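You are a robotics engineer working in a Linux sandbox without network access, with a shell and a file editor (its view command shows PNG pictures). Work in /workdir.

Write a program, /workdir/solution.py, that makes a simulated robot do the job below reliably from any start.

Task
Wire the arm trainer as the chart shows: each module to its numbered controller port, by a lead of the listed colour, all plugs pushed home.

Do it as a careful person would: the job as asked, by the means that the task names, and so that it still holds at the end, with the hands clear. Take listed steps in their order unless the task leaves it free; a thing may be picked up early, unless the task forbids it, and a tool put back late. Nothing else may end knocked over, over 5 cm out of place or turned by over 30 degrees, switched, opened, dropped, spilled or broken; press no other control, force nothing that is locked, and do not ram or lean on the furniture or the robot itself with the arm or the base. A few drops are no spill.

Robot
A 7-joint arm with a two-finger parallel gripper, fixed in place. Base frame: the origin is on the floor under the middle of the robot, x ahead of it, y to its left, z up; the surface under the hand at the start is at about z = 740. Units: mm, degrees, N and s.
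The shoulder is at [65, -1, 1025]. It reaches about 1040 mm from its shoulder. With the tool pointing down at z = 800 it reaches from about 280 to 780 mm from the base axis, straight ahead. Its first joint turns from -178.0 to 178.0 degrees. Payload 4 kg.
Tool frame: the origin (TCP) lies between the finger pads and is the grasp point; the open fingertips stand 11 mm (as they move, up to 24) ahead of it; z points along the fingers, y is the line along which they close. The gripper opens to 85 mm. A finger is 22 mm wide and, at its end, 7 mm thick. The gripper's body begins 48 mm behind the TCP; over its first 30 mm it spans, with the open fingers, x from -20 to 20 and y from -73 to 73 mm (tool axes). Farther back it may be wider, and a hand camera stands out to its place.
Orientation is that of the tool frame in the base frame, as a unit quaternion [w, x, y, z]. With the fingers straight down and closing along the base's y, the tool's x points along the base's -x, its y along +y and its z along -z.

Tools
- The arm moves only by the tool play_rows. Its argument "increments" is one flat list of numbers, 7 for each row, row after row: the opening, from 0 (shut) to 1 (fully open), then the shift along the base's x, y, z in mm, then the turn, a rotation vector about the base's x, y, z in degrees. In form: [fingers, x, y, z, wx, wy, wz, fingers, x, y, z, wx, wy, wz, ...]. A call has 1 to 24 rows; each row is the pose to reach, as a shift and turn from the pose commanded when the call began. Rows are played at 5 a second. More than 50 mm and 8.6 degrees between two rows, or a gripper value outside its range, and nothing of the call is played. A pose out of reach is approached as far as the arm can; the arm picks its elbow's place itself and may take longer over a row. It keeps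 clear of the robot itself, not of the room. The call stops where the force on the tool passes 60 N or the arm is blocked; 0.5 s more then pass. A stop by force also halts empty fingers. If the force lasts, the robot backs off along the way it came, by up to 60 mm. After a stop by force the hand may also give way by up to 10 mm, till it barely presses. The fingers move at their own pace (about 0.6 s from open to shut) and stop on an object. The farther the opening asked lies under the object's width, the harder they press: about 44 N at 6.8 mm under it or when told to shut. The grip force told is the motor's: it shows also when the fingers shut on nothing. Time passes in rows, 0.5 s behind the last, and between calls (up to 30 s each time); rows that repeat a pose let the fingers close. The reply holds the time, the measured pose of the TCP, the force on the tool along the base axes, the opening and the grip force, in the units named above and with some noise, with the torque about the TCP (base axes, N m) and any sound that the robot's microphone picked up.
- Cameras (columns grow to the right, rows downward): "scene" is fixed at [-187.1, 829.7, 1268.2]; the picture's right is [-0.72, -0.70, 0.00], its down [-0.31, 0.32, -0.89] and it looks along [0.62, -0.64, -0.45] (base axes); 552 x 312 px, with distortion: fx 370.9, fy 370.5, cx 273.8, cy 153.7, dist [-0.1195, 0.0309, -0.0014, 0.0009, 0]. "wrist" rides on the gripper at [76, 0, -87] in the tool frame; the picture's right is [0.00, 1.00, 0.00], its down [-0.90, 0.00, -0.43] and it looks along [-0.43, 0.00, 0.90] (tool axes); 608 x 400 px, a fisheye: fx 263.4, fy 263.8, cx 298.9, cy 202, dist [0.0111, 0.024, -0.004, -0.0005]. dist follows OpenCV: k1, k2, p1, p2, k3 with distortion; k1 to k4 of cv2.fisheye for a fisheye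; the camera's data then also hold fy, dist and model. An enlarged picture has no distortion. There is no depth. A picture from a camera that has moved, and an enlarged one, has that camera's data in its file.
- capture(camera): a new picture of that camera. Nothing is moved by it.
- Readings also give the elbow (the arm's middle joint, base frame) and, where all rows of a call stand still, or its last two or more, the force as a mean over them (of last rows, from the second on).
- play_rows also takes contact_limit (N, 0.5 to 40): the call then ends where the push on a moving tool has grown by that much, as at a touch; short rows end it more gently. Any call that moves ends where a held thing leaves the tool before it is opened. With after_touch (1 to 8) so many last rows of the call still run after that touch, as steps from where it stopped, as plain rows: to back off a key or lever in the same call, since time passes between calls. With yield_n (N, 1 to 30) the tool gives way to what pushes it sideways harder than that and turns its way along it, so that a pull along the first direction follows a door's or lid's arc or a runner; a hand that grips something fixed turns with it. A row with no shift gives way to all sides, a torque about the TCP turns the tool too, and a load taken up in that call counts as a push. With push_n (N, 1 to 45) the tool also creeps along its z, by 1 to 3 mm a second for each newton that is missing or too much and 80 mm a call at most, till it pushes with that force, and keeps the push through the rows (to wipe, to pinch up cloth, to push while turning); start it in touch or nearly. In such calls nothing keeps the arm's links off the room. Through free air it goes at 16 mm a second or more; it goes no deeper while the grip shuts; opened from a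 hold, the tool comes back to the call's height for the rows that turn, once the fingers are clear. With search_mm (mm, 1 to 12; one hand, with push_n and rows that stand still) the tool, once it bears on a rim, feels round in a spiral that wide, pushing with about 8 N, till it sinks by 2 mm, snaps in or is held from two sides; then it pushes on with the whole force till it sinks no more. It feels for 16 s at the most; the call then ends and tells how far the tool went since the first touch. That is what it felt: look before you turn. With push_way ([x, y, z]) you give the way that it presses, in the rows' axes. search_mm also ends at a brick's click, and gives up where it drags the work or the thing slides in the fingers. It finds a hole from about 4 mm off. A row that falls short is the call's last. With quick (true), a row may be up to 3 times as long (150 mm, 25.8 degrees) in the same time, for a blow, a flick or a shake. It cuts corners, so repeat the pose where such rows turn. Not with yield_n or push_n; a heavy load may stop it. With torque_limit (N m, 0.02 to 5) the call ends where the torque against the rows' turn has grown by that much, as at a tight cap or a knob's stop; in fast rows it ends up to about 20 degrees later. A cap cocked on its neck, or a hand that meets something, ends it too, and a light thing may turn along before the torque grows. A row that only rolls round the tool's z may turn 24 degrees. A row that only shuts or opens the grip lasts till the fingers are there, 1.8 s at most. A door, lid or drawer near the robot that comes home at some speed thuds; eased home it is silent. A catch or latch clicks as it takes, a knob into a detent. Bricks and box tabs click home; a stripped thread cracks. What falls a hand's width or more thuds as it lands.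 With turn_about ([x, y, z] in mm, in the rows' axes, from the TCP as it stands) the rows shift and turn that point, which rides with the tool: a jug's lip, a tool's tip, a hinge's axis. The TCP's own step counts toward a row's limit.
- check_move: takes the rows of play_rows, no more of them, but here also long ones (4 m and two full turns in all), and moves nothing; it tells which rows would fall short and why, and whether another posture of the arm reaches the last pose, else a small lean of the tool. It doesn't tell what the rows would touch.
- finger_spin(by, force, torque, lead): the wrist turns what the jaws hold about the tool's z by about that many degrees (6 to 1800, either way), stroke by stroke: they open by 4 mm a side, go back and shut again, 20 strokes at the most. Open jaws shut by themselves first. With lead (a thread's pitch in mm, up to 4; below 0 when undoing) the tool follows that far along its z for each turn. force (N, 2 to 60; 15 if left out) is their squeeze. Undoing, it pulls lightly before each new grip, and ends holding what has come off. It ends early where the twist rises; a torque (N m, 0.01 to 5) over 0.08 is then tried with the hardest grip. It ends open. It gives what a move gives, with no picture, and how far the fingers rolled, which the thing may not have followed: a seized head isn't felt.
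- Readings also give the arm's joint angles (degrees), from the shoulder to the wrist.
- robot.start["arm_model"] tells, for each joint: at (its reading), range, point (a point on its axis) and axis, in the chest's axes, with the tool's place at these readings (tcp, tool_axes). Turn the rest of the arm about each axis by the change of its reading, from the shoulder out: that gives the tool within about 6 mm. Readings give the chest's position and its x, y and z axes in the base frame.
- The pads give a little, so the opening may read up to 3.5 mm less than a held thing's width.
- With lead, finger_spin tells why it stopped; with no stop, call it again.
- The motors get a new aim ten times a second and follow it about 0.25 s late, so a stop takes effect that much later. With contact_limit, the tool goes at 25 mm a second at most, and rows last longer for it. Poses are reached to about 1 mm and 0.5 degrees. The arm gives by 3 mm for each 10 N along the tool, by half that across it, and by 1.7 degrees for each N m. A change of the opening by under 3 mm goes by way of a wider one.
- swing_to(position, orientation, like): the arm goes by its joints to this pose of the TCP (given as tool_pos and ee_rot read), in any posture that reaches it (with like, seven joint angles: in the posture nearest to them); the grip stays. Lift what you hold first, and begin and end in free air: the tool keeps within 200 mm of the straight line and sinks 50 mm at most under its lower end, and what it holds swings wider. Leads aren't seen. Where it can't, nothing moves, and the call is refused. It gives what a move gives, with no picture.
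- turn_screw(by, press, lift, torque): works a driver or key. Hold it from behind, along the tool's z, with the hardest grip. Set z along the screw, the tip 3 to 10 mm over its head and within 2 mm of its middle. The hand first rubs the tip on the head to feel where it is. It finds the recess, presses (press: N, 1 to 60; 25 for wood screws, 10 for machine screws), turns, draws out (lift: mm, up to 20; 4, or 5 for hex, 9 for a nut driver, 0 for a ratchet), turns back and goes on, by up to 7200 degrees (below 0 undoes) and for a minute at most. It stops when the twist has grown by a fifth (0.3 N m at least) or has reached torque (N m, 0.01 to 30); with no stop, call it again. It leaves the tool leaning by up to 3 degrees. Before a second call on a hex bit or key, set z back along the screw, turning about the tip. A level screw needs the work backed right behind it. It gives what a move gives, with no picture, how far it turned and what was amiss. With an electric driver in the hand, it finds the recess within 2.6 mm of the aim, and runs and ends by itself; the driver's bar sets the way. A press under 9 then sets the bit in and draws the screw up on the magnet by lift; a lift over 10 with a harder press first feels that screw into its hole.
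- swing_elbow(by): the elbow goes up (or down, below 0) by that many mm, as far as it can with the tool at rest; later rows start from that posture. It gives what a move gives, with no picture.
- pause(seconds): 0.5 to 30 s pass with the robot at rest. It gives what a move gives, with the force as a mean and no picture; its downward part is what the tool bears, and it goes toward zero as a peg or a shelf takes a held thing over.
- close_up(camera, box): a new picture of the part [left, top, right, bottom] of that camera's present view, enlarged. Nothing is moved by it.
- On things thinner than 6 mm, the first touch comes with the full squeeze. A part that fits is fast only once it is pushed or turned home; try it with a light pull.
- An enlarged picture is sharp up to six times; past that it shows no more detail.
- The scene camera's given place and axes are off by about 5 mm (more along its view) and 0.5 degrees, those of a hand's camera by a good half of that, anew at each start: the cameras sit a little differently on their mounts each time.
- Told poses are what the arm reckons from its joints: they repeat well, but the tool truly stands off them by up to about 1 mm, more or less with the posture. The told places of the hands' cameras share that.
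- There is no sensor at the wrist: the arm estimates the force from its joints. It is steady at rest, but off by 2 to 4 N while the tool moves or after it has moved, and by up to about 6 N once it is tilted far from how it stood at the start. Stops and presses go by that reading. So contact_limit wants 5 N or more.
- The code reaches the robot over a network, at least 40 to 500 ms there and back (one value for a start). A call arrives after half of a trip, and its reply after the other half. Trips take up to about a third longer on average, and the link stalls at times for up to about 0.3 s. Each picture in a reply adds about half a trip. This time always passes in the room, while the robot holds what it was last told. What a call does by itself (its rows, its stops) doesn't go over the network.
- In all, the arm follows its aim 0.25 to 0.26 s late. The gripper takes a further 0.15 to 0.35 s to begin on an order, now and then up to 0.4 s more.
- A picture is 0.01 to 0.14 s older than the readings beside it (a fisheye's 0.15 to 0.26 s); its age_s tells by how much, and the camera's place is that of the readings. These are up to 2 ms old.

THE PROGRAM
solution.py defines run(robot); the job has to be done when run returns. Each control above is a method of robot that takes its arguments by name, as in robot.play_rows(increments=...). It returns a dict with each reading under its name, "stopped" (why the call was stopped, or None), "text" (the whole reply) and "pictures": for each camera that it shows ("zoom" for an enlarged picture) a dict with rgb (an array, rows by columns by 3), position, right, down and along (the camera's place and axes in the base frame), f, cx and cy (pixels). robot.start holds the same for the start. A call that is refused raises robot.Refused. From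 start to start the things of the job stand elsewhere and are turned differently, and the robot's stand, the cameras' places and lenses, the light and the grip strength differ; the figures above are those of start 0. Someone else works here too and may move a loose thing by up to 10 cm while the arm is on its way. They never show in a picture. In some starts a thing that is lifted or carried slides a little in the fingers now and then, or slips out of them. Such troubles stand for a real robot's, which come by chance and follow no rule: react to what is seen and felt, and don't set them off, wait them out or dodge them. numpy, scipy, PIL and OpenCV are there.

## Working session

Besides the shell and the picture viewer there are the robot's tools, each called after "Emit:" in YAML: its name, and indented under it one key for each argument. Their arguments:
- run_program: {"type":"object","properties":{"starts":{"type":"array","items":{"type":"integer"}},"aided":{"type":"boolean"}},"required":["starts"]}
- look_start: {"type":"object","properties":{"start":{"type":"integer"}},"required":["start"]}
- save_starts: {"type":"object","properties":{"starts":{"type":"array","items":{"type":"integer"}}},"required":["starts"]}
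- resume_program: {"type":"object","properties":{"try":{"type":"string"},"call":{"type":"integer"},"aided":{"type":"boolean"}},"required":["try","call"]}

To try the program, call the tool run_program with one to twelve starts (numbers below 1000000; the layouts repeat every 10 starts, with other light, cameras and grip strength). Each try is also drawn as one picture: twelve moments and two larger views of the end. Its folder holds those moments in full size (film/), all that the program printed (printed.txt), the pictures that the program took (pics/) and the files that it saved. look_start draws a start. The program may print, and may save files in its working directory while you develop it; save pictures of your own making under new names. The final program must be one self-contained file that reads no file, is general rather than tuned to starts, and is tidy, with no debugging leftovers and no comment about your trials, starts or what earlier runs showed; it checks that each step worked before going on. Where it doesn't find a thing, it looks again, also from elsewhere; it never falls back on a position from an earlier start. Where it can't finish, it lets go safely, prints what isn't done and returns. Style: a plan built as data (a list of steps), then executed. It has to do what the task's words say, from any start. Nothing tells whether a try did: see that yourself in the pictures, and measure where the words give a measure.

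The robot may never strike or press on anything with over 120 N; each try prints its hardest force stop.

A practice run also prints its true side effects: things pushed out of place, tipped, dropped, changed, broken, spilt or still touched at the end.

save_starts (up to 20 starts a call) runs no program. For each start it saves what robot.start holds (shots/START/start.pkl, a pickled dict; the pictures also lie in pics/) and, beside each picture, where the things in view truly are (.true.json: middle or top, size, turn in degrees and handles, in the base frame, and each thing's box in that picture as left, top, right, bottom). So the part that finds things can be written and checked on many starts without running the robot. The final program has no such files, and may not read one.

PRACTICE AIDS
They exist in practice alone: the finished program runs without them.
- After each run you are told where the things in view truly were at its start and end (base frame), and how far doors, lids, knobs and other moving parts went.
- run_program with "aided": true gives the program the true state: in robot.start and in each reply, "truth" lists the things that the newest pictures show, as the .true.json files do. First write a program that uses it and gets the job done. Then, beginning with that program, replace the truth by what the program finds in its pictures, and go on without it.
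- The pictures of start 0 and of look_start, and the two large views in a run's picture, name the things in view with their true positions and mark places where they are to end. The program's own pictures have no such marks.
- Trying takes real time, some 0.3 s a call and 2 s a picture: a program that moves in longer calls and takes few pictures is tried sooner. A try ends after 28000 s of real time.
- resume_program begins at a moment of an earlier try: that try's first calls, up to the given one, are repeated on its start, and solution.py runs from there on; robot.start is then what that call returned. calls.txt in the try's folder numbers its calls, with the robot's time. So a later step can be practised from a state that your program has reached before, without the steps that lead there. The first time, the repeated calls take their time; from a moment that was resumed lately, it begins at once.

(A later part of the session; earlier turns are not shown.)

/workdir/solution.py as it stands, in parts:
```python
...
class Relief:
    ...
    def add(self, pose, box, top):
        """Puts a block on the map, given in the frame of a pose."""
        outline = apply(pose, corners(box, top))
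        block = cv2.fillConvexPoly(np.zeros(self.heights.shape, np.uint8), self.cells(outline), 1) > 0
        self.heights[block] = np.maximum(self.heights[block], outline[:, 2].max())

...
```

```bash
cd /workdir; ls; wc -l src/*; cat build.py; cat dev/first.py; cat src/hook.py
```

```text
build.py
dev
pics
runs
shots
solution.py
src
src_v1
start0
v
  373 src/a_base.py
  163 src/b_arm.py
  392 src/c_survey.py
  568 src/d_work.py
   54 src/hook.py
 1550 total
"""build.py [final | extra.py ...]: joins src/ into solution.py"""
import sys,glob,re
text=''.join(open(f).read() for f in sorted(glob.glob('/workdir/src/[a-z]_*.py')))
if sys.argv[1:2]==['final']:
    text=''.join(l for l in text.splitlines(True) if not l.rstrip().endswith('#D')).rstrip()+'\n'
else:
    text+=''.join(open(f).read() for f in sys.argv[1:])+open('/workdir/src/hook.py').read()
open('/workdir/solution.py','w').write(text); compile(text,'solution.py','exec'); print(len(text.splitlines()),'lines')
_mp = make_plan
def make_plan(bench, wiring):
    plan = _mp(bench, wiring)
    dbg("PLAN", [s.title[4:6] for s in plan])
    return plan[:4]


# ---- development hooks (not part of the final program)
import time as _time, pickle as _pickle, traceback as _tb
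_LOG = open("log.txt", "w"); _N = [0, 0]; _T0 = _time.time(); _ARM = [None]
def _fmt(x):
    if isinstance(x, np.ndarray): return str(np.round(x.astype(float), 2).tolist())
    if isinstance(x, (float, np.floating)): return f"{x:.2f}"
    return str(x)
def dbg(*a):
    print(f"[{_N[0]}]", *map(_fmt, a), file=_LOG, flush=True)
def dbg2(*a): dbg("  ..", *a)
def dbg_top(bench):
    im = bench.top.rgb.copy()
    for p in bench.loose:
        a, b = np.rint(bench.top.project(apply(p.pose, [[0, 0, 0], [40, 0, 0]]))).astype(int).tolist()
        cv2.arrowedLine(im, a, b, (255, 0, 255), 1); cv2.putText(im, str(p.strand), a, 0, 0.5, (255, 255, 255), 1)
    cv2.imwrite(f"top{_N[0]:04d}.jpg", im[80:-80, 130:-130, ::-1], [1, 88])
    state = {k: v for k, v in bench.__dict__.items() if k in ("home", "deck", "layout", "ports", "modules", "seated", "gains", "marks")}
    state["mount"] = bench.arm.mount
    _pickle.dump(state, open(f"state{_N[0]:04d}.pkl", "wb"))
class _Rec:
    def __init__(s, robot):
        s.robot = robot; s.start = robot.start; s.Refused = robot.Refused
        s.f = open("calls.pkl", "wb"); _pickle.dump(("start", {}, robot.start), s.f)
    def __getattr__(s, name):
        def call(**k):
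            _N[0] += 1
            try: r = getattr(s.robot, name)(**k)
            except s.Refused as e:
                dbg("REFUSED", name, e); _pickle.dump((name, k, str(e)), s.f); raise
            _pickle.dump((name, k, r), s.f); s.f.flush()
            if "tool_pos" in r:
                extra = [l for l in r["text"].split("\n") if l.startswith(("heard", "stopped", "out of"))]
                dbg2(name, len(k.get("increments", [])) // 7, "t", r["t"], "real", int(_time.time() - _T0), "p", r["tool_pos"], "F", r["force"], "o", r["opening"], "q", np.round(r["joint angles"]).astype(int).tolist(), *[e[:90] for e in extra])
            return r
        return call
_run = run
def run(robot):
    try: _run(_Rec(robot))
    except Exception:
        dbg("CRASH", _tb.format_exc()); print("CRASH")
    dbg("END cpu", _time.process_time(), "real", _time.time() - _T0)
def dbg_truth(w, stage, want):
    if "truth" not in w.arm.robot.start or w.colour not in ("orange", "yellow"): return
    out = []
    held = w.arm.pose @ w.grip; axes = euler("Z", bearing(-held[:3, 0]))
    for k in range(1 if stage == "laid" else 3):
        r = w.arm.call("capture", camera="scene")
        ts = [t for t in r["truth"] if t["name"] == w.colour + " plug" and norm(t["centre"] - place(held)) > 25]
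        if ts:
            t = min(ts, key=lambda t: norm(np.array(t["centre"]) - want))
            out += [(axes.T @ (np.array(t["centre"]) - want)).round(), t["tilt"]]
    dbg("   truth", stage, "rise", np.degrees(np.arcsin(-held[2, 0])), *out)
```

```bash
cd /workdir; cat src/d_work.py
```

```text
# ---------------------------------------------------------------------------- the work

Grasps = namedtuple("Grasps", "tool opening cost upright")


def possible_grasps():
    """The tool's poses in the frame of a lying plug.

    Only those from behind at a low slant let the plug be stood upright; the others serve to move it.
    """
    skews = (0, -12, 12, -24, 24, -34, 34)
    side, lean, skew = np.vstack([grid((0,), (60, 55, 50, 45), skews[:5]),
                                  grid((0,), (-25, -12, 0, 12, 25, 35), skews),
                                  grid((180,), (-25, -12, 0, 12, 25, 35, 45, 55), skews)]).T
    upright = (side == 0) & (lean >= 45)
    axes = attitude(side + skew, lean)
    back = np.where(upright, 5.0, 0.0)          # the pads bear on the rear half of the body
    ahead = np.where(upright, 13.2 - PAD * np.cos(np.radians(lean)), 10 * np.sin(np.radians(lean)))
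    tips = (heading(side + skew) * ahead[:, None] - np.outer(back, [1, 0, 0])
            + np.outer(PAD * abs(np.sin(np.radians(lean))) + 1 - BODY[2], UP))
    cost = np.where(upright, (lean - 56) ** 2 / 20, 45 + abs(lean) / 10) + skew ** 2 / 70
    return Grasps(frame(axes, tips - FINGERTIP * axes[..., 2]), AJAR + 0.35 * abs(skew), cost, upright)


GRASPS = possible_grasps()


def peek_pose(tool):
    """Where the hand stands, a little back from a grasp, to have a close look at the plug."""
    tilt, spin = tilt_and_spin(tool)
    axes = turn(tilt * 40 / np.maximum(norm(tilt, axis=-1, keepdims=True), 40)) @ attitude(spin, 0)
    return frame(axes, apply(tool, FINGERTIP * UP) - (FINGERTIP + 70) * axes[..., 2] + 10 * UP)


def standing(hole, side):
    """A plug with its tip at the hole and the face that lay on top toward the bearing `side`."""
    return frame(euler("ZY", side, 90), hole + TIP[0] * UP)


class Wirer:
    """Carries out the steps of a plan."""

    def __init__(self, arm, bench, plan):
        self.arm, self.bench = arm, bench
        self.ends = {step: np.array(step.ends) for step in plan}    # where its plugs were last; loose ones first
        self.colour = self.grip = None      # of the held plug; grip is its pose in the tool
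        self.tether = None                  # where the other end of the held lead is
        self.tools = {}                     # socket: the tool's pose, on the deck, that seated its plug

    # ------------------------------------------------------------------------ room to move

    def map_obstacles(self, without=()):
        relief = self.bench.solid.copy()
        for plug in self.bench.loose:
            if not any(plug is other for other in without):
                relief.add(plug.pose, (-BODY[0], BODY[0], -BODY[1], BODY[1]), 0)    # it may be brushed
        self.fine, self.coarse = relief.copy(), relief.copy(margin=10)

    def clearance(self, tool, opening):
        """How high the fingers' ends, and the rest of the hand, stay over what is under them."""
        pads, rest = (apply(tool, points) for points in hand_points(opening))
        return (pads[..., 2] - self.fine.at(pads)).min(-1), (rest[..., 2] - self.coarse.at(rest)).min(-1)

    def crowding(self, tool, opening=AJAR):
        pads, rest = self.clearance(tool, opening)
        return shortfall(pads, -1.5, 0.5) + shortfall(rest, 2, 16)

    def travel(self, goal, rise):
        """Goes up, over and down to a pose, high enough to clear everything."""
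        for height in range(rise, rise + 200, 20):
            over = shifted(goal, height * UP)
            up = shifted(self.arm.pose, max(0, over[2, 3] - self.arm.pose[2, 3]) * UP)
            pads, rest = self.clearance(self.arm.path(up, over), AJAR)
            if pads.min() > 35 and rest.min() > 22:
                break
        self.arm.move(up, over, goal)

    def grasp_costs(self, pose):
        tools = pose @ GRASPS.tool
        crowding = [self.crowding(tool, opening) for tool, opening in zip(tools, GRASPS.opening)]
        peeks = peek_pose(tools)
        return (GRASPS.cost + self.arm.strain(tools) + np.array(crowding)
                + 0.3 * (self.arm.strain(peeks) + self.crowding(peeks)))

    def free_room(self, lead):
        """For each cell of the map, how far the ground round it is level and bare but for this lead."""
        bench = self.bench
        clutter = np.zeros(bench.top.rgb.shape[:2], np.uint8)
        for colour, mask in bench.masks.items():
            own = [plug.strand for plug in lead if plug.colour == colour]
            clutter |= morph(mask, cv2.MORPH_OPEN, 1) & ~np.isin(bench.strands[colour], own)
        heights = self.fine.heights
        cells = self.fine.corner + Relief.STEP * np.dstack(np.indices(heights.shape)[::-1])
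        points = np.dstack([cells, heights])
        bare = ((bench.top.sample(points, morph(clutter, cv2.MORPH_DILATE, 2)) == 0)
                & (morph(heights, cv2.MORPH_GRADIENT, 1) == 0)
                & (heights == bench.ground.heights) & (heights > TABLE_Z))
        self.room = Relief.STEP * cv2.distanceTransform(bare.astype(np.uint8), cv2.DIST_L2, 5)
        self.level_points = points[::6, ::6][self.room[::6, ::6] > 8]

    def find_spot(self, near, leash, by_hand=False, to_grasp=True, avoid=None):
        """The best place and heading for a plug whose cable must reach `near`, and its cost.

        by_hand: the held plug is put there, else the hanging one; to_grasp: it is to be picked up there.
        """
        points = self.level_points[level_distance(self.level_points, near) < leash + 60]
        spots = frame(euler("Z", np.arange(0, 360, 15)), points[:, None] + BODY[2] * UP).reshape(-1, 4, 4)
        room = self.fine.at(apply(spots, np.outer((-24, -8, 8, 20), [1, 0, 0])), self.room).min(-1)
        bend = apply(spots, 2.5 * BOOT)
        route = 32 + level_distance(bend, near)
        slant = abs(wrap(bearing(bend - near) - bearing(spots[:, :3, 0])))
        cost = (shortfall(room, 6, 24 if by_hand else 38) * 3 + shortfall(-route, -leash, 45 - leash)
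                + (not by_hand) * slant ** 2 / 1500)
        if avoid is not None:
            cost += shortfall(level_distance(place(spots), avoid), 50, 100)
        keep = np.argsort(cost)[:4000]
        spots, cost = spots[keep], cost[keep]
        if by_hand:
            tools = spots @ inv(self.grip)
            cost += self.arm.strain(tools) + self.crowding(tools)
        if to_grasp:
            straight = np.flatnonzero(GRASPS.upright & (GRASPS.opening == AJAR))[1::2]
            tools = spots[:, None] @ GRASPS.tool[straight]
            cost += (self.arm.strain(tools) + self.crowding(tools) + GRASPS.cost[straight]).min(1)
        if not len(spots):
            raise Trouble("there is no room to lay a plug")
        return cost.min(), spots[cost.argmin()]

    # ------------------------------------------------------------------------ picking up and laying down

    def look_closely(self, plug):
        """A lying plug's pose; it may be propped up, or lie higher or lower than it seemed."""
        middle = place(plug.pose)
        clues = Clues(self.arm.photo(middle + grid((-34, 34), (-34, 34), (0,))), self.bench.gains, middle)
        flat = np.diag([3, 3, 0]), (0, 0, 8)
        free = np.array([2.5 * AHEAD, 2.5 * ASIDE, 8 * unit(middle - place(self.bench.top.pose))]), (22, 15, 10)
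        pose, agreement = clues.confirm(plug.pose, plug.colour, flat, free)
        if agreement < 0.9:
            pose, agreement = max((pose, agreement), clues.confirm(plug.pose @ REVERSED, plug.colour, flat, free),
                                  key=lambda fit: fit[1])
        if agreement < 0.7:
            raise Trouble(f"the {plug.colour} plug isn't where it was")
        return frame(euler("ZY", bearing(pose[:3, 0]), -np.degrees(np.arcsin(pose[2, 0]))), place(pose))

    def pick(self, plug):
        """Grips a plug and lifts it a little; tells whether it can be stood upright in this grip."""
        arm = self.arm
        self.map_obstacles(without=[plug])
        choice = self.grasp_costs(plug.pose).argmin()
        arm.asked = GRASPS.opening[choice]
        self.travel(peek_pose(plug.pose @ GRASPS.tool[choice]), 40)
        pose = self.look_closely(plug)
        costs = self.grasp_costs(pose)
        costs[choice] -= 3
        if costs.min() >= UNFIT + 45:
            raise Trouble(f"the fingers can't get at the {plug.colour} plug")
        changed, choice = costs.argmin() != choice, costs.argmin()
        tool = pose @ GRASPS.tool[choice]
        dbg("pick", plug.colour, apply(inv(self.bench.deck), place(pose)), "head", wrap(bearing(pose[:3, 0]) - bearing(self.bench.deck[:3, 0])), "grasp", choice, costs[choice], arm.strain(tool), *self.clearance(tool, GRASPS.opening[choice]), "pitch", -np.degrees(np.arcsin(pose[2, 0])))  #D
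        arm.asked = GRASPS.opening[choice]
        if changed:
            self.travel(shifted(tool, 16 * UP), 40)
        else:
            arm.move(shifted(tool, 35 * UP), shifted(tool, 16 * UP))
        arm.feel(place(tool) - place(arm.pose), step=4)
        if arm.pose[2, 3] - tool[2, 3] > 6:
            raise Trouble("the fingers landed on something")
        self.close_on(plug.colour, pose, GRASPS.opening[choice])
        if GRASPS.upright[choice]:
            self.check_grip(self.photo_of_held(), 1.5)
        arm.move(shifted(arm.pose, 60 * UP))
        return GRASPS.upright[choice]

    def close_on(self, colour, pose, opening):
        """Shuts the fingers on a plug; if they catch a cable too, once more a little higher."""
        arm = self.arm
        for rise in (4, 0):
            arm.fingers(0)
            if abs(arm.reply["opening"] - 2 * BODY[1]) < 1.5:
                grip = inv(arm.pose) @ pose
                pin, side = unit(grip[:3, 0] * [1, 0, 1]), np.sign(grip[1, 1]) * ASIDE      # the pads have squared it
                self.grip = frame(np.column_stack([pin, side, np.cross(pin, side)]), place(grip) * [1, 0, 1])
                self.colour = colour
                return
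            dbg("OPENING", arm.reply["opening"])  #D
            arm.fingers(opening)
            arm.nudge(rise * UP)
        raise Trouble("the fingers didn't close on the plug alone")

    def photo_of_held(self):
        """A picture of the held plug and of what lies just ahead of its pin."""
        return self.arm.photo(apply(self.arm.pose @ self.grip, grid((-28, 64), (-26, 26), (-12, 12))))

    def check_grip(self, view, doubt):
        """Finds how the plug sits in the fingers; it may have slid or turned."""
        pose = self.arm.pose @ self.grip
        axes = pose[:3, :3].T
        pose, agreement = Clues(view, self.bench.gains, place(pose)).confirm(
            pose, self.colour, (axes * [[doubt], [0.7], [0.3]], (0.7, 0.5 * doubt, 0.5)),
            (axes * [[4], [0.7], [3]], (0.7, 13, 0.5)))
        if agreement < 0.55:
            raise Trouble(f"the {self.colour} plug isn't made out in the fingers")
        self.grip = inv(self.arm.pose) @ pose
        dbg("held tip", apply(self.grip, TIP), "angle", np.degrees(np.arctan2(self.grip[0, 0], self.grip[2, 0])), agreement)  #D

    def hanging(self, tip, side, lean):
        """The tool's pose at which the lead's free plug hangs with its tip at this point."""
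        axes = attitude(side, lean)
        out = -axes @ self.grip[:3, 0]
        rise = np.arcsin(out[..., 2:])
        drop = CABLE + TIP[0] - BOOT[0] - BEND * (rise + np.pi / 2 - np.cos(rise))
        offset = axes @ apply(self.grip, BOOT) + BEND * (1 + np.sin(rise)) * heading(bearing(out)) - drop * UP
        return frame(axes, tip - offset)

    def hang_over(self, tips, then=None):
        """Poses with one attitude that hang the free plug at each of these points in turn.

        The cable should leave the hand level or downward, and the hand turn little, also toward `then`.
        """
        side, lean = grid(np.arange(0, 360, 10), (0, 15, 30, 45, 60)).T
        poses = np.array([self.hanging(tip, side, lean) for tip in tips])
        cost = (self.arm.strain(poses).max(0) + self.crowding(poses[-1])
                + 12 * np.maximum(-(poses[0] @ self.grip)[:, 2, 0], 0)
                + norm(turn_between(self.arm.pose, poses[0]), axis=-1) / 20)
        if then is not None:
            cost += abs(wrap(side - tilt_and_spin(then)[1])) / 10
        return poses[:, cost.argmin()]

    def lay(self, tip_now, spot, then):
        """Lifts the lead till its other plug hangs free, and lays that one down at the spot."""
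        arm, ahead, high = self.arm, spot[:3, 0], self.bench.deck[2, 3] + 75
        dbg("lay at", apply(inv(self.bench.deck), place(spot)), "head", wrap(bearing(spot[:3, 0]) - bearing(self.bench.deck[:3, 0])))  #D
        slack, lifted = self.hang_over([tip_now - 45 * UP, [*tip_now[:2], high]])
        arm.move(slack)
        arm.move(lifted, least=10)
        dbg_truth(self, "lifted", [*tip_now[:2], high])  #D
        tip = apply(spot, TIP) - BODY[2] * UP
        above = tip + 12 * (ahead + UP)
        over, low, leaning, laid = self.hang_over(
            [[*above[:2], high], above, tip - 18 * ahead - 14 * UP, tip - 115 * (ahead + UP)], then)
        arm.glide(over)
        dbg_truth(self, "over", [*above[:2], high])  #D
        arm.move(low, least=6)
        dbg_truth(self, "low", above)  #D
        arm.move(leaning, laid, least=6)
        dbg_truth(self, "laid", tip)  #D
        self.tether = place(spot)

    def put_down(self, spot):
        """Puts the held plug down at the spot."""
        tool = spot @ inv(self.grip)
        dbg("put at", apply(inv(self.bench.deck), place(spot)), "head", wrap(bearing(spot[:3, 0]) - bearing(self.bench.deck[:3, 0])))  #D
        self.travel(shifted(tool, 14 * UP), 50)
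        self.arm.feel(-13 * UP, step=4)
        self.arm.fingers(AJAR)
        self.grip = None
        self.arm.move(shifted(self.arm.pose, 110 * UP))

    # ------------------------------------------------------------------------ plugging in

    def over(self, point, side, height):
        """The tool's pose that holds the plug upright with its tip so high over a point."""
        return standing(point + height * UP, side) @ inv(self.grip)

    def best_side(self, socket, other_end):
        """The bearing from which the hand best brings the plug to a socket; the cable leaves on the far side."""
        hole, sides = self.bench.socket(socket), np.arange(0, 360, 10)
        seated = self.over(hole, sides, -PIN)
        cost = (np.maximum(self.arm.strain(seated), self.arm.strain(shifted(seated, 80 * UP)))
                + self.crowding(seated) + wrap(sides - bearing(hole - other_end)) ** 2 / 900)
        dbg("side", sides[cost.argmin()], "want", bearing(hole - other_end), cost.min())  #D
        return sides[cost.argmin()] if cost.min() < UNFIT + 36 else None

    def best_loop(self, anchor, socket):
        """Where the spare length of a lead should come to lie, so that it keeps off the empty sockets."""
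        bench = self.bench
        start, end = bench.socket(anchor), bench.socket(socket)
        ways, length = heading(np.arange(0, 360, 10)), max(CABLE - 60, norm(end - start) + 5)
        reach = (length ** 2 - norm(end - start) ** 2) / (2 * (length - ways @ (end - start)))
        bends = start + reach[:, None] * ways
        route = np.concatenate([np.linspace(start, bends, 20), np.linspace(bends, end, 20)])
        empty = np.array([bench.socket(k) for k in range(SOCKETS) if k != socket and k not in bench.seated] + [-end])
        gaps = level_distance(route[:, :, None], empty).min(0)
        outside = np.clip(abs(apply(inv(bench.deck), bends)) - [PLATE[1], PLATE[3], 0], 0, None)
        cost = np.exp(-(gaps / 35) ** 2).sum(1) + outside.sum(1) / 100
        return ways, bends, cost

    def route_to(self, anchor, socket):
        """Draws the lead out the way its spare length should lie; gives the side to plug it in from."""
        ways, bends, cost = self.best_loop(anchor, socket)
        for k in np.argsort(cost)[:12]:
            side = self.best_side(socket, bends[k])
            if side is None:
                return None
            far = self.over(self.bench.socket(anchor) + 205 * ways[k], side, 55)
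            if self.arm.strain(far) + self.crowding(far) < 25:
                dbg("loop", apply(inv(self.bench.deck), bends[k]), cost[k], cost.min())  #D
                self.travel(far, 0)
                break
        return side

    def depth(self, hole):
        return hole[2] - apply(self.arm.pose @ self.grip, TIP)[2]

    def sweep_clear(self, view, hole, side):
        """Pushes a cable that lies at the hole aside with the pin; tells whether there was one."""
        points = hole + 2 * UP + raster((-9, 9, -9, 9), 0.5)
        cable = morph(sum(colour_masks(view.rgb, self.bench.gains).values()), cv2.MORPH_OPEN, view.scale(hole))
        shadowed = np.zeros_like(cable)
        held = view.project(apply(self.arm.pose @ self.grip, grid((-1, 1), (-1, 1), (-1, 1)) * (BODY + 1)))
        cv2.fillConvexPoly(shadowed, cv2.convexHull(held.astype(np.int32)), 1)
        covered = points[(view.sample(points, cable * (1 - shadowed)) > 0) & (level_distance(points, hole) < 9)]
        if len(covered) < 40:
            return False
        middle = covered.mean(0)
        away = np.linalg.svd(covered - middle, full_matrices=False)[2][1]
        away *= np.sign(away @ (middle - hole) + 1e-6)
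        start = hole + away * (away @ (middle - hole) - 8)
        dbg("SWEEP", len(covered), euler("Z", side).T @ (middle - hole), euler("Z", side).T @ away)  #D
        self.arm.move(self.over(start, side, 14), self.over(start, side, 5))
        self.arm.feel(-3.7 * UP)
        self.arm.feel(hole + 24 * away - start, step=4, limit=5)
        self.arm.feel(-8 * away, step=4, limit=8)
        self.arm.move(shifted(self.arm.pose, 13 * UP), self.over(hole, side, 14))
        return True

    def insert(self, socket, side):
        """Pushes the held plug home into a socket and lets it go."""
        arm, bench = self.arm, self.bench
        hole, sweeps = bench.socket(socket), 0
        self.travel(self.over(hole, side, 14), 45)
        for offset in ((0, 0), (2.6, 0), (-2.6, 0), (0, 0), (5.2, 0), (-5.2, 0), (0, 2.4), (0, -2.4)):
            while True:
                view = self.photo_of_held()
                self.check_grip(view, 0.7)
                if self.crowding(self.over(hole, side, -PIN)) >= UNFIT:
                    raise Trouble("the plug has slid too far in the fingers")
                if sweeps >= 5 or not self.sweep_clear(view, hole, side):
                    break
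                sweeps += 1
                if sweeps == 2:
                    break
            rings = find_rings(view, frame(origin=hole - RING_DEPTH * UP), (-18, 18, -18, 18), 0.6)
            dbg("ring", socket, bench.layout[socket].round(), [(euler("Z", side).T @ (r - hole)).round(2).tolist() for r in rings])  #D
            aim = (rings[0] + RING_DEPTH * UP if rings else hole) + euler("Z", side) @ [*offset, 0]
            arm.move(self.over(aim, side, 11), self.over(aim, side, 3.5))
            arm.feel(-15 * UP, step=1.5)
            dbg("depth", self.depth(hole), "offset", offset, "off", euler("Z", side).T @ (apply(arm.pose @ self.grip, TIP) - aim))  #D
            if self.depth(hole) > 4.5 and self.push_home(hole):
                dbg("home", euler("Z", side).T @ (apply(arm.pose @ self.grip, TIP) - aim))  #D
                bench.seated[socket] = Plug(self.colour, inv(bench.deck) @ standing(hole - PIN * UP, side))
                self.tools[socket] = inv(bench.deck) @ arm.pose
                arm.fingers(AJAR)
                self.grip = None
                back = shifted(arm.pose, -45 * arm.pose[:3, 2])
                arm.move(back, shifted(back, 70 * UP))
                return
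            self.draw_out(hole)
            arm.move(self.over(hole, side, 14))
        raise Trouble("the plug doesn't go in")

    def push_home(self, hole):
        """Pushes the entered plug on till it snaps in; the arm is left bearing nothing."""
        aimed, snapped = self.depth(hole), False
        for target in (PIN + 5, PIN + 8, PIN + 11):     # the arm gives way, so these set the force
            before = self.depth(hole)
            snapped = "snap" in self.arm.nudge((aimed - target) * UP, 4)["text"]
            aimed = target
            dbg("push", snapped, self.depth(hole), self.arm.reply["force"])  #D
            if snapped or self.depth(hole) < min(before + 1, PIN - 5):
                break
        self.arm.nudge((aimed - self.depth(hole)) * UP, 2)
        return snapped

    def draw_out(self, hole):
        """Draws the held plug straight up till its pin is free."""
        for _ in range(3):
            if self.depth(hole) > -3:
                self.arm.feel((self.depth(hole) + 6) * UP, step=3, limit=25)
        if self.depth(hole) > -1:
            raise Trouble("the plug sticks in the socket")

    def unplug(self, socket):
        """Takes a seated plug out again, gripping it as it was put in."""
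        arm, bench = self.arm, self.bench
        tool, plug = bench.deck @ self.tools[socket], bench.seated[socket]
        self.map_obstacles()
        arm.asked = AJAR
        self.travel(shifted(tool, -45 * tool[:3, 2]), 50)
        arm.move(shifted(tool, -25 * tool[:3, 2]))
        if arm.feel(place(tool) - place(arm.pose), step=4):
            raise Trouble("the fingers landed on something")
        self.close_on(plug.colour, bench.deck @ plug.pose, AJAR)
        self.draw_out(bench.socket(socket))
        del bench.seated[socket]
        bench.map_relief()
        self.tether = bench.socket(socket)
        arm.move(shifted(arm.pose, 50 * UP))
        self.check_grip(self.photo_of_held(), 1.5)

    # ------------------------------------------------------------------------ one lead

    def open_sockets(self, step):
        return [socket for socket in step.sockets if socket not in self.bench.seated]

    def loose_ends(self, step):
        """The loose plugs of this step's lead; each plug belongs to the lead that was last nearest."""
        plugs = [plug for plug in self.bench.loose if plug.colour == step.colour]
        wanted = [(other, k) for other in self.ends if other.colour == step.colour
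                  for k in range(len(self.open_sockets(other)))]
        doubt = np.reshape([np.sqrt(level_distance(place(plug.pose), self.ends[other][k]))
                            + 60 * max(0, 0.85 - plug.agreement) for other, k in wanted for plug in plugs],
                           (len(wanted), len(plugs)))
        found = []
        for row, column in zip(*linear_sum_assignment(doubt)):
            other, k = wanted[row]
            self.ends[other][k] = place(plugs[column].pose)
            found += [plugs[column]] * (other == step)
        return found

    def grasp_cost(self, plug):
        self.map_obstacles(without=[plug])
        return self.grasp_costs(plug.pose).min() + 200 * max(0, 0.85 - plug.agreement)

    def advance(self, step, afresh):
        """Does the next thing for a lead: seats one of its plugs, or lays it where that can be done.

        afresh: a plug that is already seated is taken out, to lift the lead from where it can't be got at.
        """
        bench = self.bench
        anchor = next((socket for socket in step.sockets if socket in bench.seated), None)
        lead = sorted(self.loose_ends(step), key=self.grasp_cost)
        if anchor is not None and afresh:
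            self.unplug(anchor)
            anchor, upright, mates = None, True, lead
        elif lead:
            mates = lead[1:]
            self.tether = place(lead[-1].pose) if anchor is None else bench.socket(anchor)
            upright = self.pick(lead[0])
        else:
            raise Trouble(f"no {step.colour} plug is to be seen")
        self.map_obstacles(without=lead)
        self.free_room(lead)
        if anchor is not None:
            self.finish(step, anchor, upright)
        else:
            tip = apply(mates[0].pose, 0.6 * TIP) if mates else self.tether
            if not (upright and self.begin(step, tip)):
                self.lay_out(step, tip)

    def begin(self, step, tip):
        """Lays the free plug within reach of a socket and seats the held one there, if that can be done."""
        options = [(*self.find_spot(self.bench.socket(socket), 225), socket) for socket in step.sockets]
        dbg("spots", [(round(float(o[0]), 1), self.bench.layout[o[2]].round().tolist()) for o in options])  #D
        for _, spot, socket in sorted(options, key=lambda option: option[0]):
            side = self.best_side(socket, apply(spot, 4 * BOOT))
            if side is not None:
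                self.ends[step][:] = place(spot), self.bench.socket(socket)
                self.lay(tip, spot, self.over(self.bench.socket(socket), side, 0))
                self.insert(socket, side)
                return True
        return False

    def finish(self, step, anchor, upright):
        """Seats the lead's second plug, or else puts it where it can be gripped for that."""
        socket, = self.open_sockets(step)
        side = self.route_to(anchor, socket) if upright else None
        if side is not None:
            self.insert(socket, side)
        else:
            _, spot = self.find_spot(self.tether, 240, by_hand=True)
            self.ends[step][0] = place(spot)
            self.put_down(spot)

    def lay_out(self, step, tip):
        """Lays the whole lead down so that one of its plugs can be gripped from behind."""
        options = []
        for by_hand in (True, False):                   # either plug may be that one
            cost, good = self.find_spot(place(self.bench.deck), 450, by_hand)
            more, spare = self.find_spot(place(good), 235, not by_hand, to_grasp=False, avoid=place(good))
            options.append((cost + 0.5 * more, *((spare, good) if by_hand else (good, spare))))
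        dbg("options", [round(float(o[0]), 1) for o in options])  #D
        _, for_hanging, for_held = min(options, key=lambda option: option[0])
        self.ends[step][:] = place(for_hanging), place(for_held)
        self.lay(tip, for_hanging, for_held @ inv(self.grip))
        self.put_down(for_held)

    def let_go(self):
        """Frees the hand after trouble and raises it; a plug that it holds is put down nearby."""
        arm = self.arm
        try:
            if self.grip is not None and arm.holds() and not arm.feel(25 * UP, step=5, limit=15):
                self.put_down(self.find_spot(self.tether, 240, by_hand=True)[1])
        except Trouble as trouble:
            dbg("TROUBLE in letting go", trouble)  #D
            arm.feel(max(arm.pose[2, 3] - self.bench.deck[2, 3] - 30, 1) * -UP, step=5)
        self.grip = None
        arm.fingers(AJAR)
        arm.move(shifted(arm.pose, max(0, self.bench.deck[2, 3] + 160 - arm.pose[2, 3]) * UP))

    def connect(self, step):
        """Works at a step till both of its plugs are seen to sit, or it has gone wrong too often."""
        setbacks = 0
        for _ in range(12):
            if not self.open_sockets(step):
                return
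            try:
                self.advance(step, afresh=setbacks % 4 == 3)
                setbacks += setbacks % 4 == 3
                self.bench.look()
            except Trouble as trouble:
                dbg("TROUBLE", trouble)  #D
                setbacks += 1
                with suppress(Trouble):
                    self.let_go()
                with suppress(Trouble):
                    self.bench.look((0, 0, -130, 130)[setbacks % 4])


# ---------------------------------------------------------------------------- the plan

Step = namedtuple("Step", "title colour sockets ends")


def make_plan(bench, wiring):
    """One step for each row of the chart, with a lead for it, in an order that keeps sockets clear."""
    leads = {}
    for plug in bench.loose:
        if plug.agreement > 0.78:
            leads.setdefault((plug.colour, plug.strand), []).append(tuple(place(plug.pose)))
    leads = [(colour, (places[0], places[-1])) for (colour, _), places in leads.items()]
    effort = np.array([[norm(np.mean(ends, 0) - bench.socket(module)) ** 2 + 1e7 * (colour != wanted)
                        for colour, ends in leads] for wanted, _, module in wiring])
    chosen = dict(zip(*linear_sum_assignment(effort)))
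    steps = [Step(f"row {row + 1} of the chart ({colour} lead)", colour, (module, port), leads[chosen[row]][1])
             for row, (colour, port, module) in enumerate(wiring)]

    # A lead hinders a later one by lying over its sockets, or by taking up the controller's top,
    # where the spare plug of a connection far from the mat has to be laid.
    ends = bench.layout[[step.sockets for step in steps]]
    runs = np.linspace(ends[:, 0], ends[:, 1], 30, axis=1)
    gaps = norm(runs[:, None, :, None] - ends[None, :, None], axis=-1).min((2, 3))
    inner = np.clip((PLATE[1] - abs(ends[..., 0]).max(1) - 100) / 100, 0, 1)
    hindrance = np.exp(-(gaps / 25) ** 2) + inner

    @lru_cache(None)
    def order(left):
        return min(((hindrance[k, list(left - {k})].sum() + order(left - {k})[0], (k,) + order(left - {k})[1])
                    for k in left), default=(0, ()))

    return [steps[k] for k in order(frozenset(range(len(steps))))[1]]


def run(robot):
    arm = Arm(robot)
    try:
        bench = Bench(arm)
        plan = make_plan(bench, bench.read_wiring())
    except Trouble as trouble:
        print(f"Not done: nothing is wired, since {trouble}.")
        return
    wirer = Wirer(arm, bench, plan)
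    for step in plan:
        dbg("STEP", step.title, bench.layout[list(step.sockets)].round(), apply(inv(bench.deck), step.ends).round())  #D
        wirer.connect(step)
    for step in plan:
        if not all(socket in bench.seated for socket in step.sockets):
            print(f"Not done: {step.title}.")
```

```bash
cd /workdir; python build.py dev/first.py; cat src/b_arm.py; python - <<'E'
import ast,builtins
src=open('/workdir/solution.py').read()
t=ast.parse(src)
defined=set(dir(builtins))
for n in ast.walk(t):
    if isinstance(n,(ast.FunctionDef,ast.ClassDef)): defined.add(n.name)
    elif isinstance(n,ast.Name) and isinstance(n.ctx,ast.Store): defined.add(n.id)
    elif isinstance(n,ast.arg): defined.add(n.arg)
    elif isinstance(n,(ast.Import,ast.ImportFrom)):
        for a in n.names: defined.add((a.asname or a.name).split('.')[0])
    elif isinstance(n,ast.ExceptHandler) and n.name: defined.add(n.name)
print({n.id for n in ast.walk(t) if isinstance(n,ast.Name) and isinstance(n.ctx,ast.Load) and n.id not in defined})
E
```

```text
1555 lines
# ---------------------------------------------------------------------------- the robot

class Arm:
    """The robot's controls, in terms of poses."""

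    def __init__(self, robot):
        self.robot = robot
        start = robot.start
        self.take(start)
        self.asked = min(start["opening"], STROKE)
        model = start["arm_model"]
        chest = frame(np.transpose(start["chest axes"]), start["chest position"])
        joints = apply(chest, [*model["point"], model["tcp"]])
        self.shoulder = np.array([*joints[0, :2], joints[1, 2]])
        self.upper, self.fore, self.hand = norm(np.diff(joints[1::2], axis=0), axis=1)
        self.camera = View.of(start["pictures"]["wrist"])
        self.camera_in_tool = inv(self.pose) @ self.camera.pose
        self.mount = frame()            # how the camera truly sits, from where it is told to

    def take(self, reply):
        self.reply = reply
        self.pose = frame(Rotation.from_quat(np.roll(reply["ee_rot"], -1)).as_matrix(), reply["tool_pos"])

    def call(self, name, **arguments):
        try:
            reply = getattr(self.robot, name)(**arguments)
        except self.robot.Refused as refusal:
            raise Trouble(f"{name} was refused: {refusal}") from refusal
        if "tool_pos" in reply:
            self.take(reply)
        return reply

    def wrist(self, pose):
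        """The wrist's place, from the shoulder."""
        return place(pose) - self.hand * pose[..., :3, 2] - self.shoulder

    def posture(self, pose):
        """The joint angles that reach a pose with the elbow up."""
        wrist = self.wrist(pose)
        span = norm(wrist, axis=-1)
        elbow = np.arccos(np.clip((span ** 2 - self.upper ** 2 - self.fore ** 2)
                                  / (2 * self.upper * self.fore), -1, 1))
        shoulder = (np.arccos(wrist[..., 2] / span)
                    - np.arctan2(self.fore * np.sin(elbow), self.upper + self.fore * np.cos(elbow)))
        forearm = euler("ZY", bearing(wrist), np.degrees(shoulder + elbow))
        rest = np.swapaxes(forearm, -1, -2) @ pose[..., :3, :3]
        return np.degrees([np.radians(bearing(wrist)), shoulder, 0 * span, elbow,
                           -np.arctan2(rest[..., 1, 2], rest[..., 0, 2]),
                           np.arccos(np.clip(rest[..., 2, 2], -1, 1)),
                           np.arctan2(rest[..., 2, 1], rest[..., 2, 0])])

    def strain(self, pose):
        """The cost of a pose for being near the limits of the arm."""
        wrist = self.wrist(pose)
        span = norm(wrist, axis=-1)
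        bend, roll = self.posture(pose)[5:]
        spin = abs(wrap(tilt_and_spin(pose)[1] - bearing(wrist)))
        return (shortfall(self.upper + self.fore - span, 14, 45) + shortfall(span, 275, 340)
                + shortfall(norm(wrist[..., :2], axis=-1), 220, 300) + shortfall(-bend, -110, -95)
                + shortfall(-spin, -152, -130) + (bend > 45) * shortfall(-abs(roll), -170, -150))

    def path(self, start, goal, least=0):
        """Poses from start to goal, a row apart; the hand never rolls past its stop.

        With a least number of rows it sets off and arrives so softly that a hanging lead hardly swings.
        """
        (tilt0, spin0), (tilt1, spin1) = tilt_and_spin(start), tilt_and_spin(goal)
        side0, side1 = bearing(self.wrist(start)), bearing(self.wrist(goal))
        spin = wrap(side1 - side0) + wrap(spin1 - side1) - wrap(spin0 - side0)

        def between(part):
            axes = turn(tilt0 + np.outer(part, tilt1 - tilt0)) @ attitude(spin0 + part * spin, 0)
            return frame(axes, place(start) + np.outer(part, place(goal) - place(start)))

        fine = between(np.linspace(0, 1, 41))
        fastest = 40 * norm(turn_between(fine[:-1], fine[1:]), axis=1).max()
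        rows = max(norm(place(goal) - place(start)) / 46, fastest / 8, 1)
        count = int(np.ceil(max(1.9 * rows, least) if least else rows))
        part = np.arange(1, count + 1) / count
        return between(part ** 3 * (10 - 15 * part + 6 * part ** 2) if least else part)

    def play(self, rows, **options):
        rows = [float(x) for row in rows for x in (self.asked / STROKE, *row)]
        return self.call("play_rows", increments=rows, **options)

    def move(self, *goals, least=0):
        """Goes through the poses in free air and comes to rest at the last."""
        poses = [self.pose]
        for goal in goals:
            poses += list(self.path(poses[-1], goal, least))
        poses = np.array(poses[1:] + poses[-1:])
        for first in range(0, len(poses), 24):
            part = poses[first:first + 24]
            if norm(place(part[0]) - place(self.pose)) > 50 or norm(turn_between(self.pose, part[0])) > 8.6:
                break
            reply = self.play(np.hstack([place(part) - place(self.pose), turn_between(self.pose, part)]))
            if reply["stopped"]:
                raise Trouble(f"a move was stopped: {reply['stopped']}")
        if not self.is_at(goals[-1]):
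            self.swing(goals[-1])

    def glide(self, goal, least=23):
        """Goes to a pose softly, in stages that one call each can play."""
        whole = self.path(self.pose, goal)
        stages = int(np.ceil(len(whole) / 11))
        for stage in range(1, stages + 1):
            self.move(whole[len(whole) * stage // stages - 1], least=least)

    def is_at(self, goal):
        return norm(place(goal) - place(self.pose)) < 4 and norm(turn_between(self.pose, goal)) < 3

    def swing(self, goal):
        """Goes to a pose by the joints, into the usual posture."""
        dbg("SWING", place(goal), "from", place(self.pose), self.reply["joint angles"])  #D
        if min(goal[2, 3], self.pose[2, 3]) < TABLE_Z + 190:       # too low for so loose a way
            raise Trouble("the arm didn't get where it should")
        quaternion = np.roll(Rotation.from_matrix(goal[:3, :3]).as_quat(), 1)
        self.call("swing_to", position=place(goal).tolist(), orientation=quaternion.tolist(),
                  like=self.posture(goal).tolist())
        if not self.is_at(goal):
            raise Trouble("the arm didn't get where it should")

    def unwind(self):
        """Takes up the usual posture if the arm has drifted far from it."""
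        drift = abs(np.array(self.reply["joint angles"]) - self.posture(self.pose))
        if drift[4:].max() > 35:
            self.swing(self.pose)

    def feel(self, shift, step=2.0, limit=6.0):
        """Moves slowly by a shift, or till the tool touches something; tells whether it did."""
        count = int(np.clip(np.ceil(norm(shift) / step), 1, 24))
        rows = [[*(shift * (k + 1) / count), 0, 0, 0] for k in range(count)]
        return bool(self.play(rows, contact_limit=limit)["stopped"])

    def nudge(self, shift, count=1):
        """Shifts the arm's aim, whatever the tool bears."""
        return self.play([[*(shift * min(k + 1, count) / count), 0, 0, 0] for k in range(count + 1)])

    def fingers(self, opening):
        self.asked = opening
        self.play([[0] * 6] * 2)

    def holds(self):
        return self.asked == 0 and self.reply["opening"] > 2

    def photo(self, points):
        """An enlarged picture from the hand camera that covers the points."""
        local = apply(inv(self.pose @ self.camera_in_tool @ self.mount), points)
        plane = np.clip(local[:, :2] / np.maximum(local[:, 2:], 1), -1.45, 1.45)
        (x0, y0), (x1, y1) = plane.min(0), plane.max(0)
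        quad = self.camera.pixels(grid((x0, x1), (y0, y1), (1,))).reshape(2, 2, 2)
        box = np.array([quad[0, :, 0].max(), quad[:, 0, 1].max(), quad[1, :, 0].min(), quad[:, 1, 1].min()])
        box = np.clip(box, 0, self.camera.rgb.shape[1::-1] * 2)
        view = View.of(self.call("close_up", camera="wrist", box=[int(x) for x in box])["pictures"]["zoom"])
        view.pose = view.pose @ self.mount
        return view

    def aimed(self, point, distance, side, lean):
        """The pose from which the camera looks straight at a point."""
        axes = attitude(side, lean)
        return frame(axes, point - axes @ apply(self.camera_in_tool, distance * UP))


set()
```

Emit:
run_program:
  starts: [20,23]
  aided: true

```text
start 20: the program ran to its end; ended at 154 s after 68 calls; force stops 0; side effects: none; picture: runs/011_start20/film.png
truly, at the start (base frame, mm): orange lead middle [334.0, 578.0, 753.0]; orange plug middle [386.0, 497.0, 756.0], turned -40.0 degrees; orange plug middle [413.0, 523.0, 756.0], turned -50.0 degrees; orange lead middle [894.0, 101.0, 753.0]; orange plug middle [815.0, 155.0, 756.0], turned -43.0 degrees; yellow lead middle [178.0, 428.0, 753.0]; yellow plug middle [230.0, 347.0, 756.0], turned -40.0 degrees; yellow plug middle [257.0, 373.0, 756.0], turned -50.0 degrees; yellow lead middle [738.0, -49.0, 753.0]; yellow plug middle [687.0, 32.0, 756.0], turned -48.0 degrees; blue lead middle [386.0, 628.0, 753.0]; blue plug middle [437.0, 547.0, 756.0], turned -39.0 degrees; blue plug middle [465.0, 573.0, 756.0], turned -48.0 degrees; blue lead middle [790.0, 1.0, 753.0]; blue plug middle [711.0, 55.0, 756.0], turned -41.0 degrees; green lead middle [230.0, 478.0, 753.0]
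truly, at the end (base frame, mm): orange lead middle [334.0, 578.0, 753.0]; orange plug middle [386.0, 497.0, 756.0], turned -50.0 degrees; orange plug middle [413.0, 523.0, 756.0], turned -60.0 degrees; orange lead middle [894.0, 101.0, 753.0]; orange plug middle [815.0, 155.0, 756.0], turned -32.0 degrees; orange plug middle [842.0, 182.0, 756.0], turned -38.0 degrees; yellow lead middle [178.0, 428.0, 753.0]; yellow plug middle [230.0, 347.0, 756.0], turned -50.0 degrees; yellow plug middle [257.0, 373.0, 756.0], turned -60.0 degrees; yellow lead middle [738.0, -49.0, 753.0]; yellow plug middle [660.0, 5.0, 756.0], turned -31.0 degrees; yellow plug middle [687.0, 32.0, 756.0], turned -15.0 degrees; blue lead middle [386.0, 628.0, 753.0]; blue plug middle [437.0, 547.0, 756.0], turned -49.0 degrees; blue plug middle [465.0, 573.0, 756.0], turned -59.0 degrees; blue lead middle [790.0, 1.0, 753.0]
CRASH

start 23: the program ran to its end; ended at 288 s after 164 calls; force stops 0; side effects: none; picture: runs/011_start23/film.png
truly, at the start (base frame, mm): orange lead middle [389.0, 501.0, 753.0]; orange plug middle [443.0, 421.0, 756.0], turned -39.0 degrees; orange plug middle [470.0, 448.0, 756.0], turned -48.0 degrees; orange lead middle [961.0, 37.0, 753.0]; orange plug middle [881.0, 90.0, 756.0], turned -41.0 degrees; orange plug middle [908.0, 117.0, 756.0], turned -46.0 degrees; yellow lead middle [237.0, 347.0, 753.0]; yellow plug middle [291.0, 267.0, 756.0], turned -39.0 degrees; yellow plug middle [318.0, 294.0, 756.0], turned -48.0 degrees; yellow lead middle [809.0, -116.0, 753.0]; yellow plug middle [729.0, -64.0, 756.0], turned -41.0 degrees; yellow plug middle [756.0, -37.0, 756.0], turned -46.0 degrees; blue lead middle [440.0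, 552.0, 753.0]; blue plug middle [494.0, 472.0, 756.0], turned -37.0 degrees; blue plug middle [520.0, 499.0, 756.0], turned -46.0 degrees; blue lead middle [860.0, -65.0, 753.0]
truly, at the end (base frame, mm): orange lead middle [389.0, 501.0, 753.0]; orange plug middle [443.0, 421.0, 756.0], turned -52.0 degrees; orange plug middle [470.0, 448.0, 756.0], turned -62.0 degrees; orange lead middle [961.0, 38.0, 753.0]; orange plug middle [880.0, 90.0, 756.0], turned -85.0 degrees; orange plug middle [908.0, 117.0, 756.0], turned -50.0 degrees; yellow lead middle [237.0, 347.0, 753.0]; yellow plug middle [291.0, 267.0, 756.0], turned -52.0 degrees; yellow plug middle [318.0, 294.0, 756.0], turned -61.0 degrees; yellow lead middle [809.0, -116.0, 753.0]; yellow plug middle [729.0, -64.0, 756.0], turned -27.0 degrees; yellow plug middle [756.0, -37.0, 756.0], turned -32.0 degrees; blue lead middle [440.0, 552.0, 753.0]; blue plug middle [494.0, 472.0, 756.0], turned -51.0 degrees; blue plug middle [520.0, 499.0, 756.0], turned -60.0 degrees; blue lead middle [860.0, -65.0, 753.0]
CRASH
```

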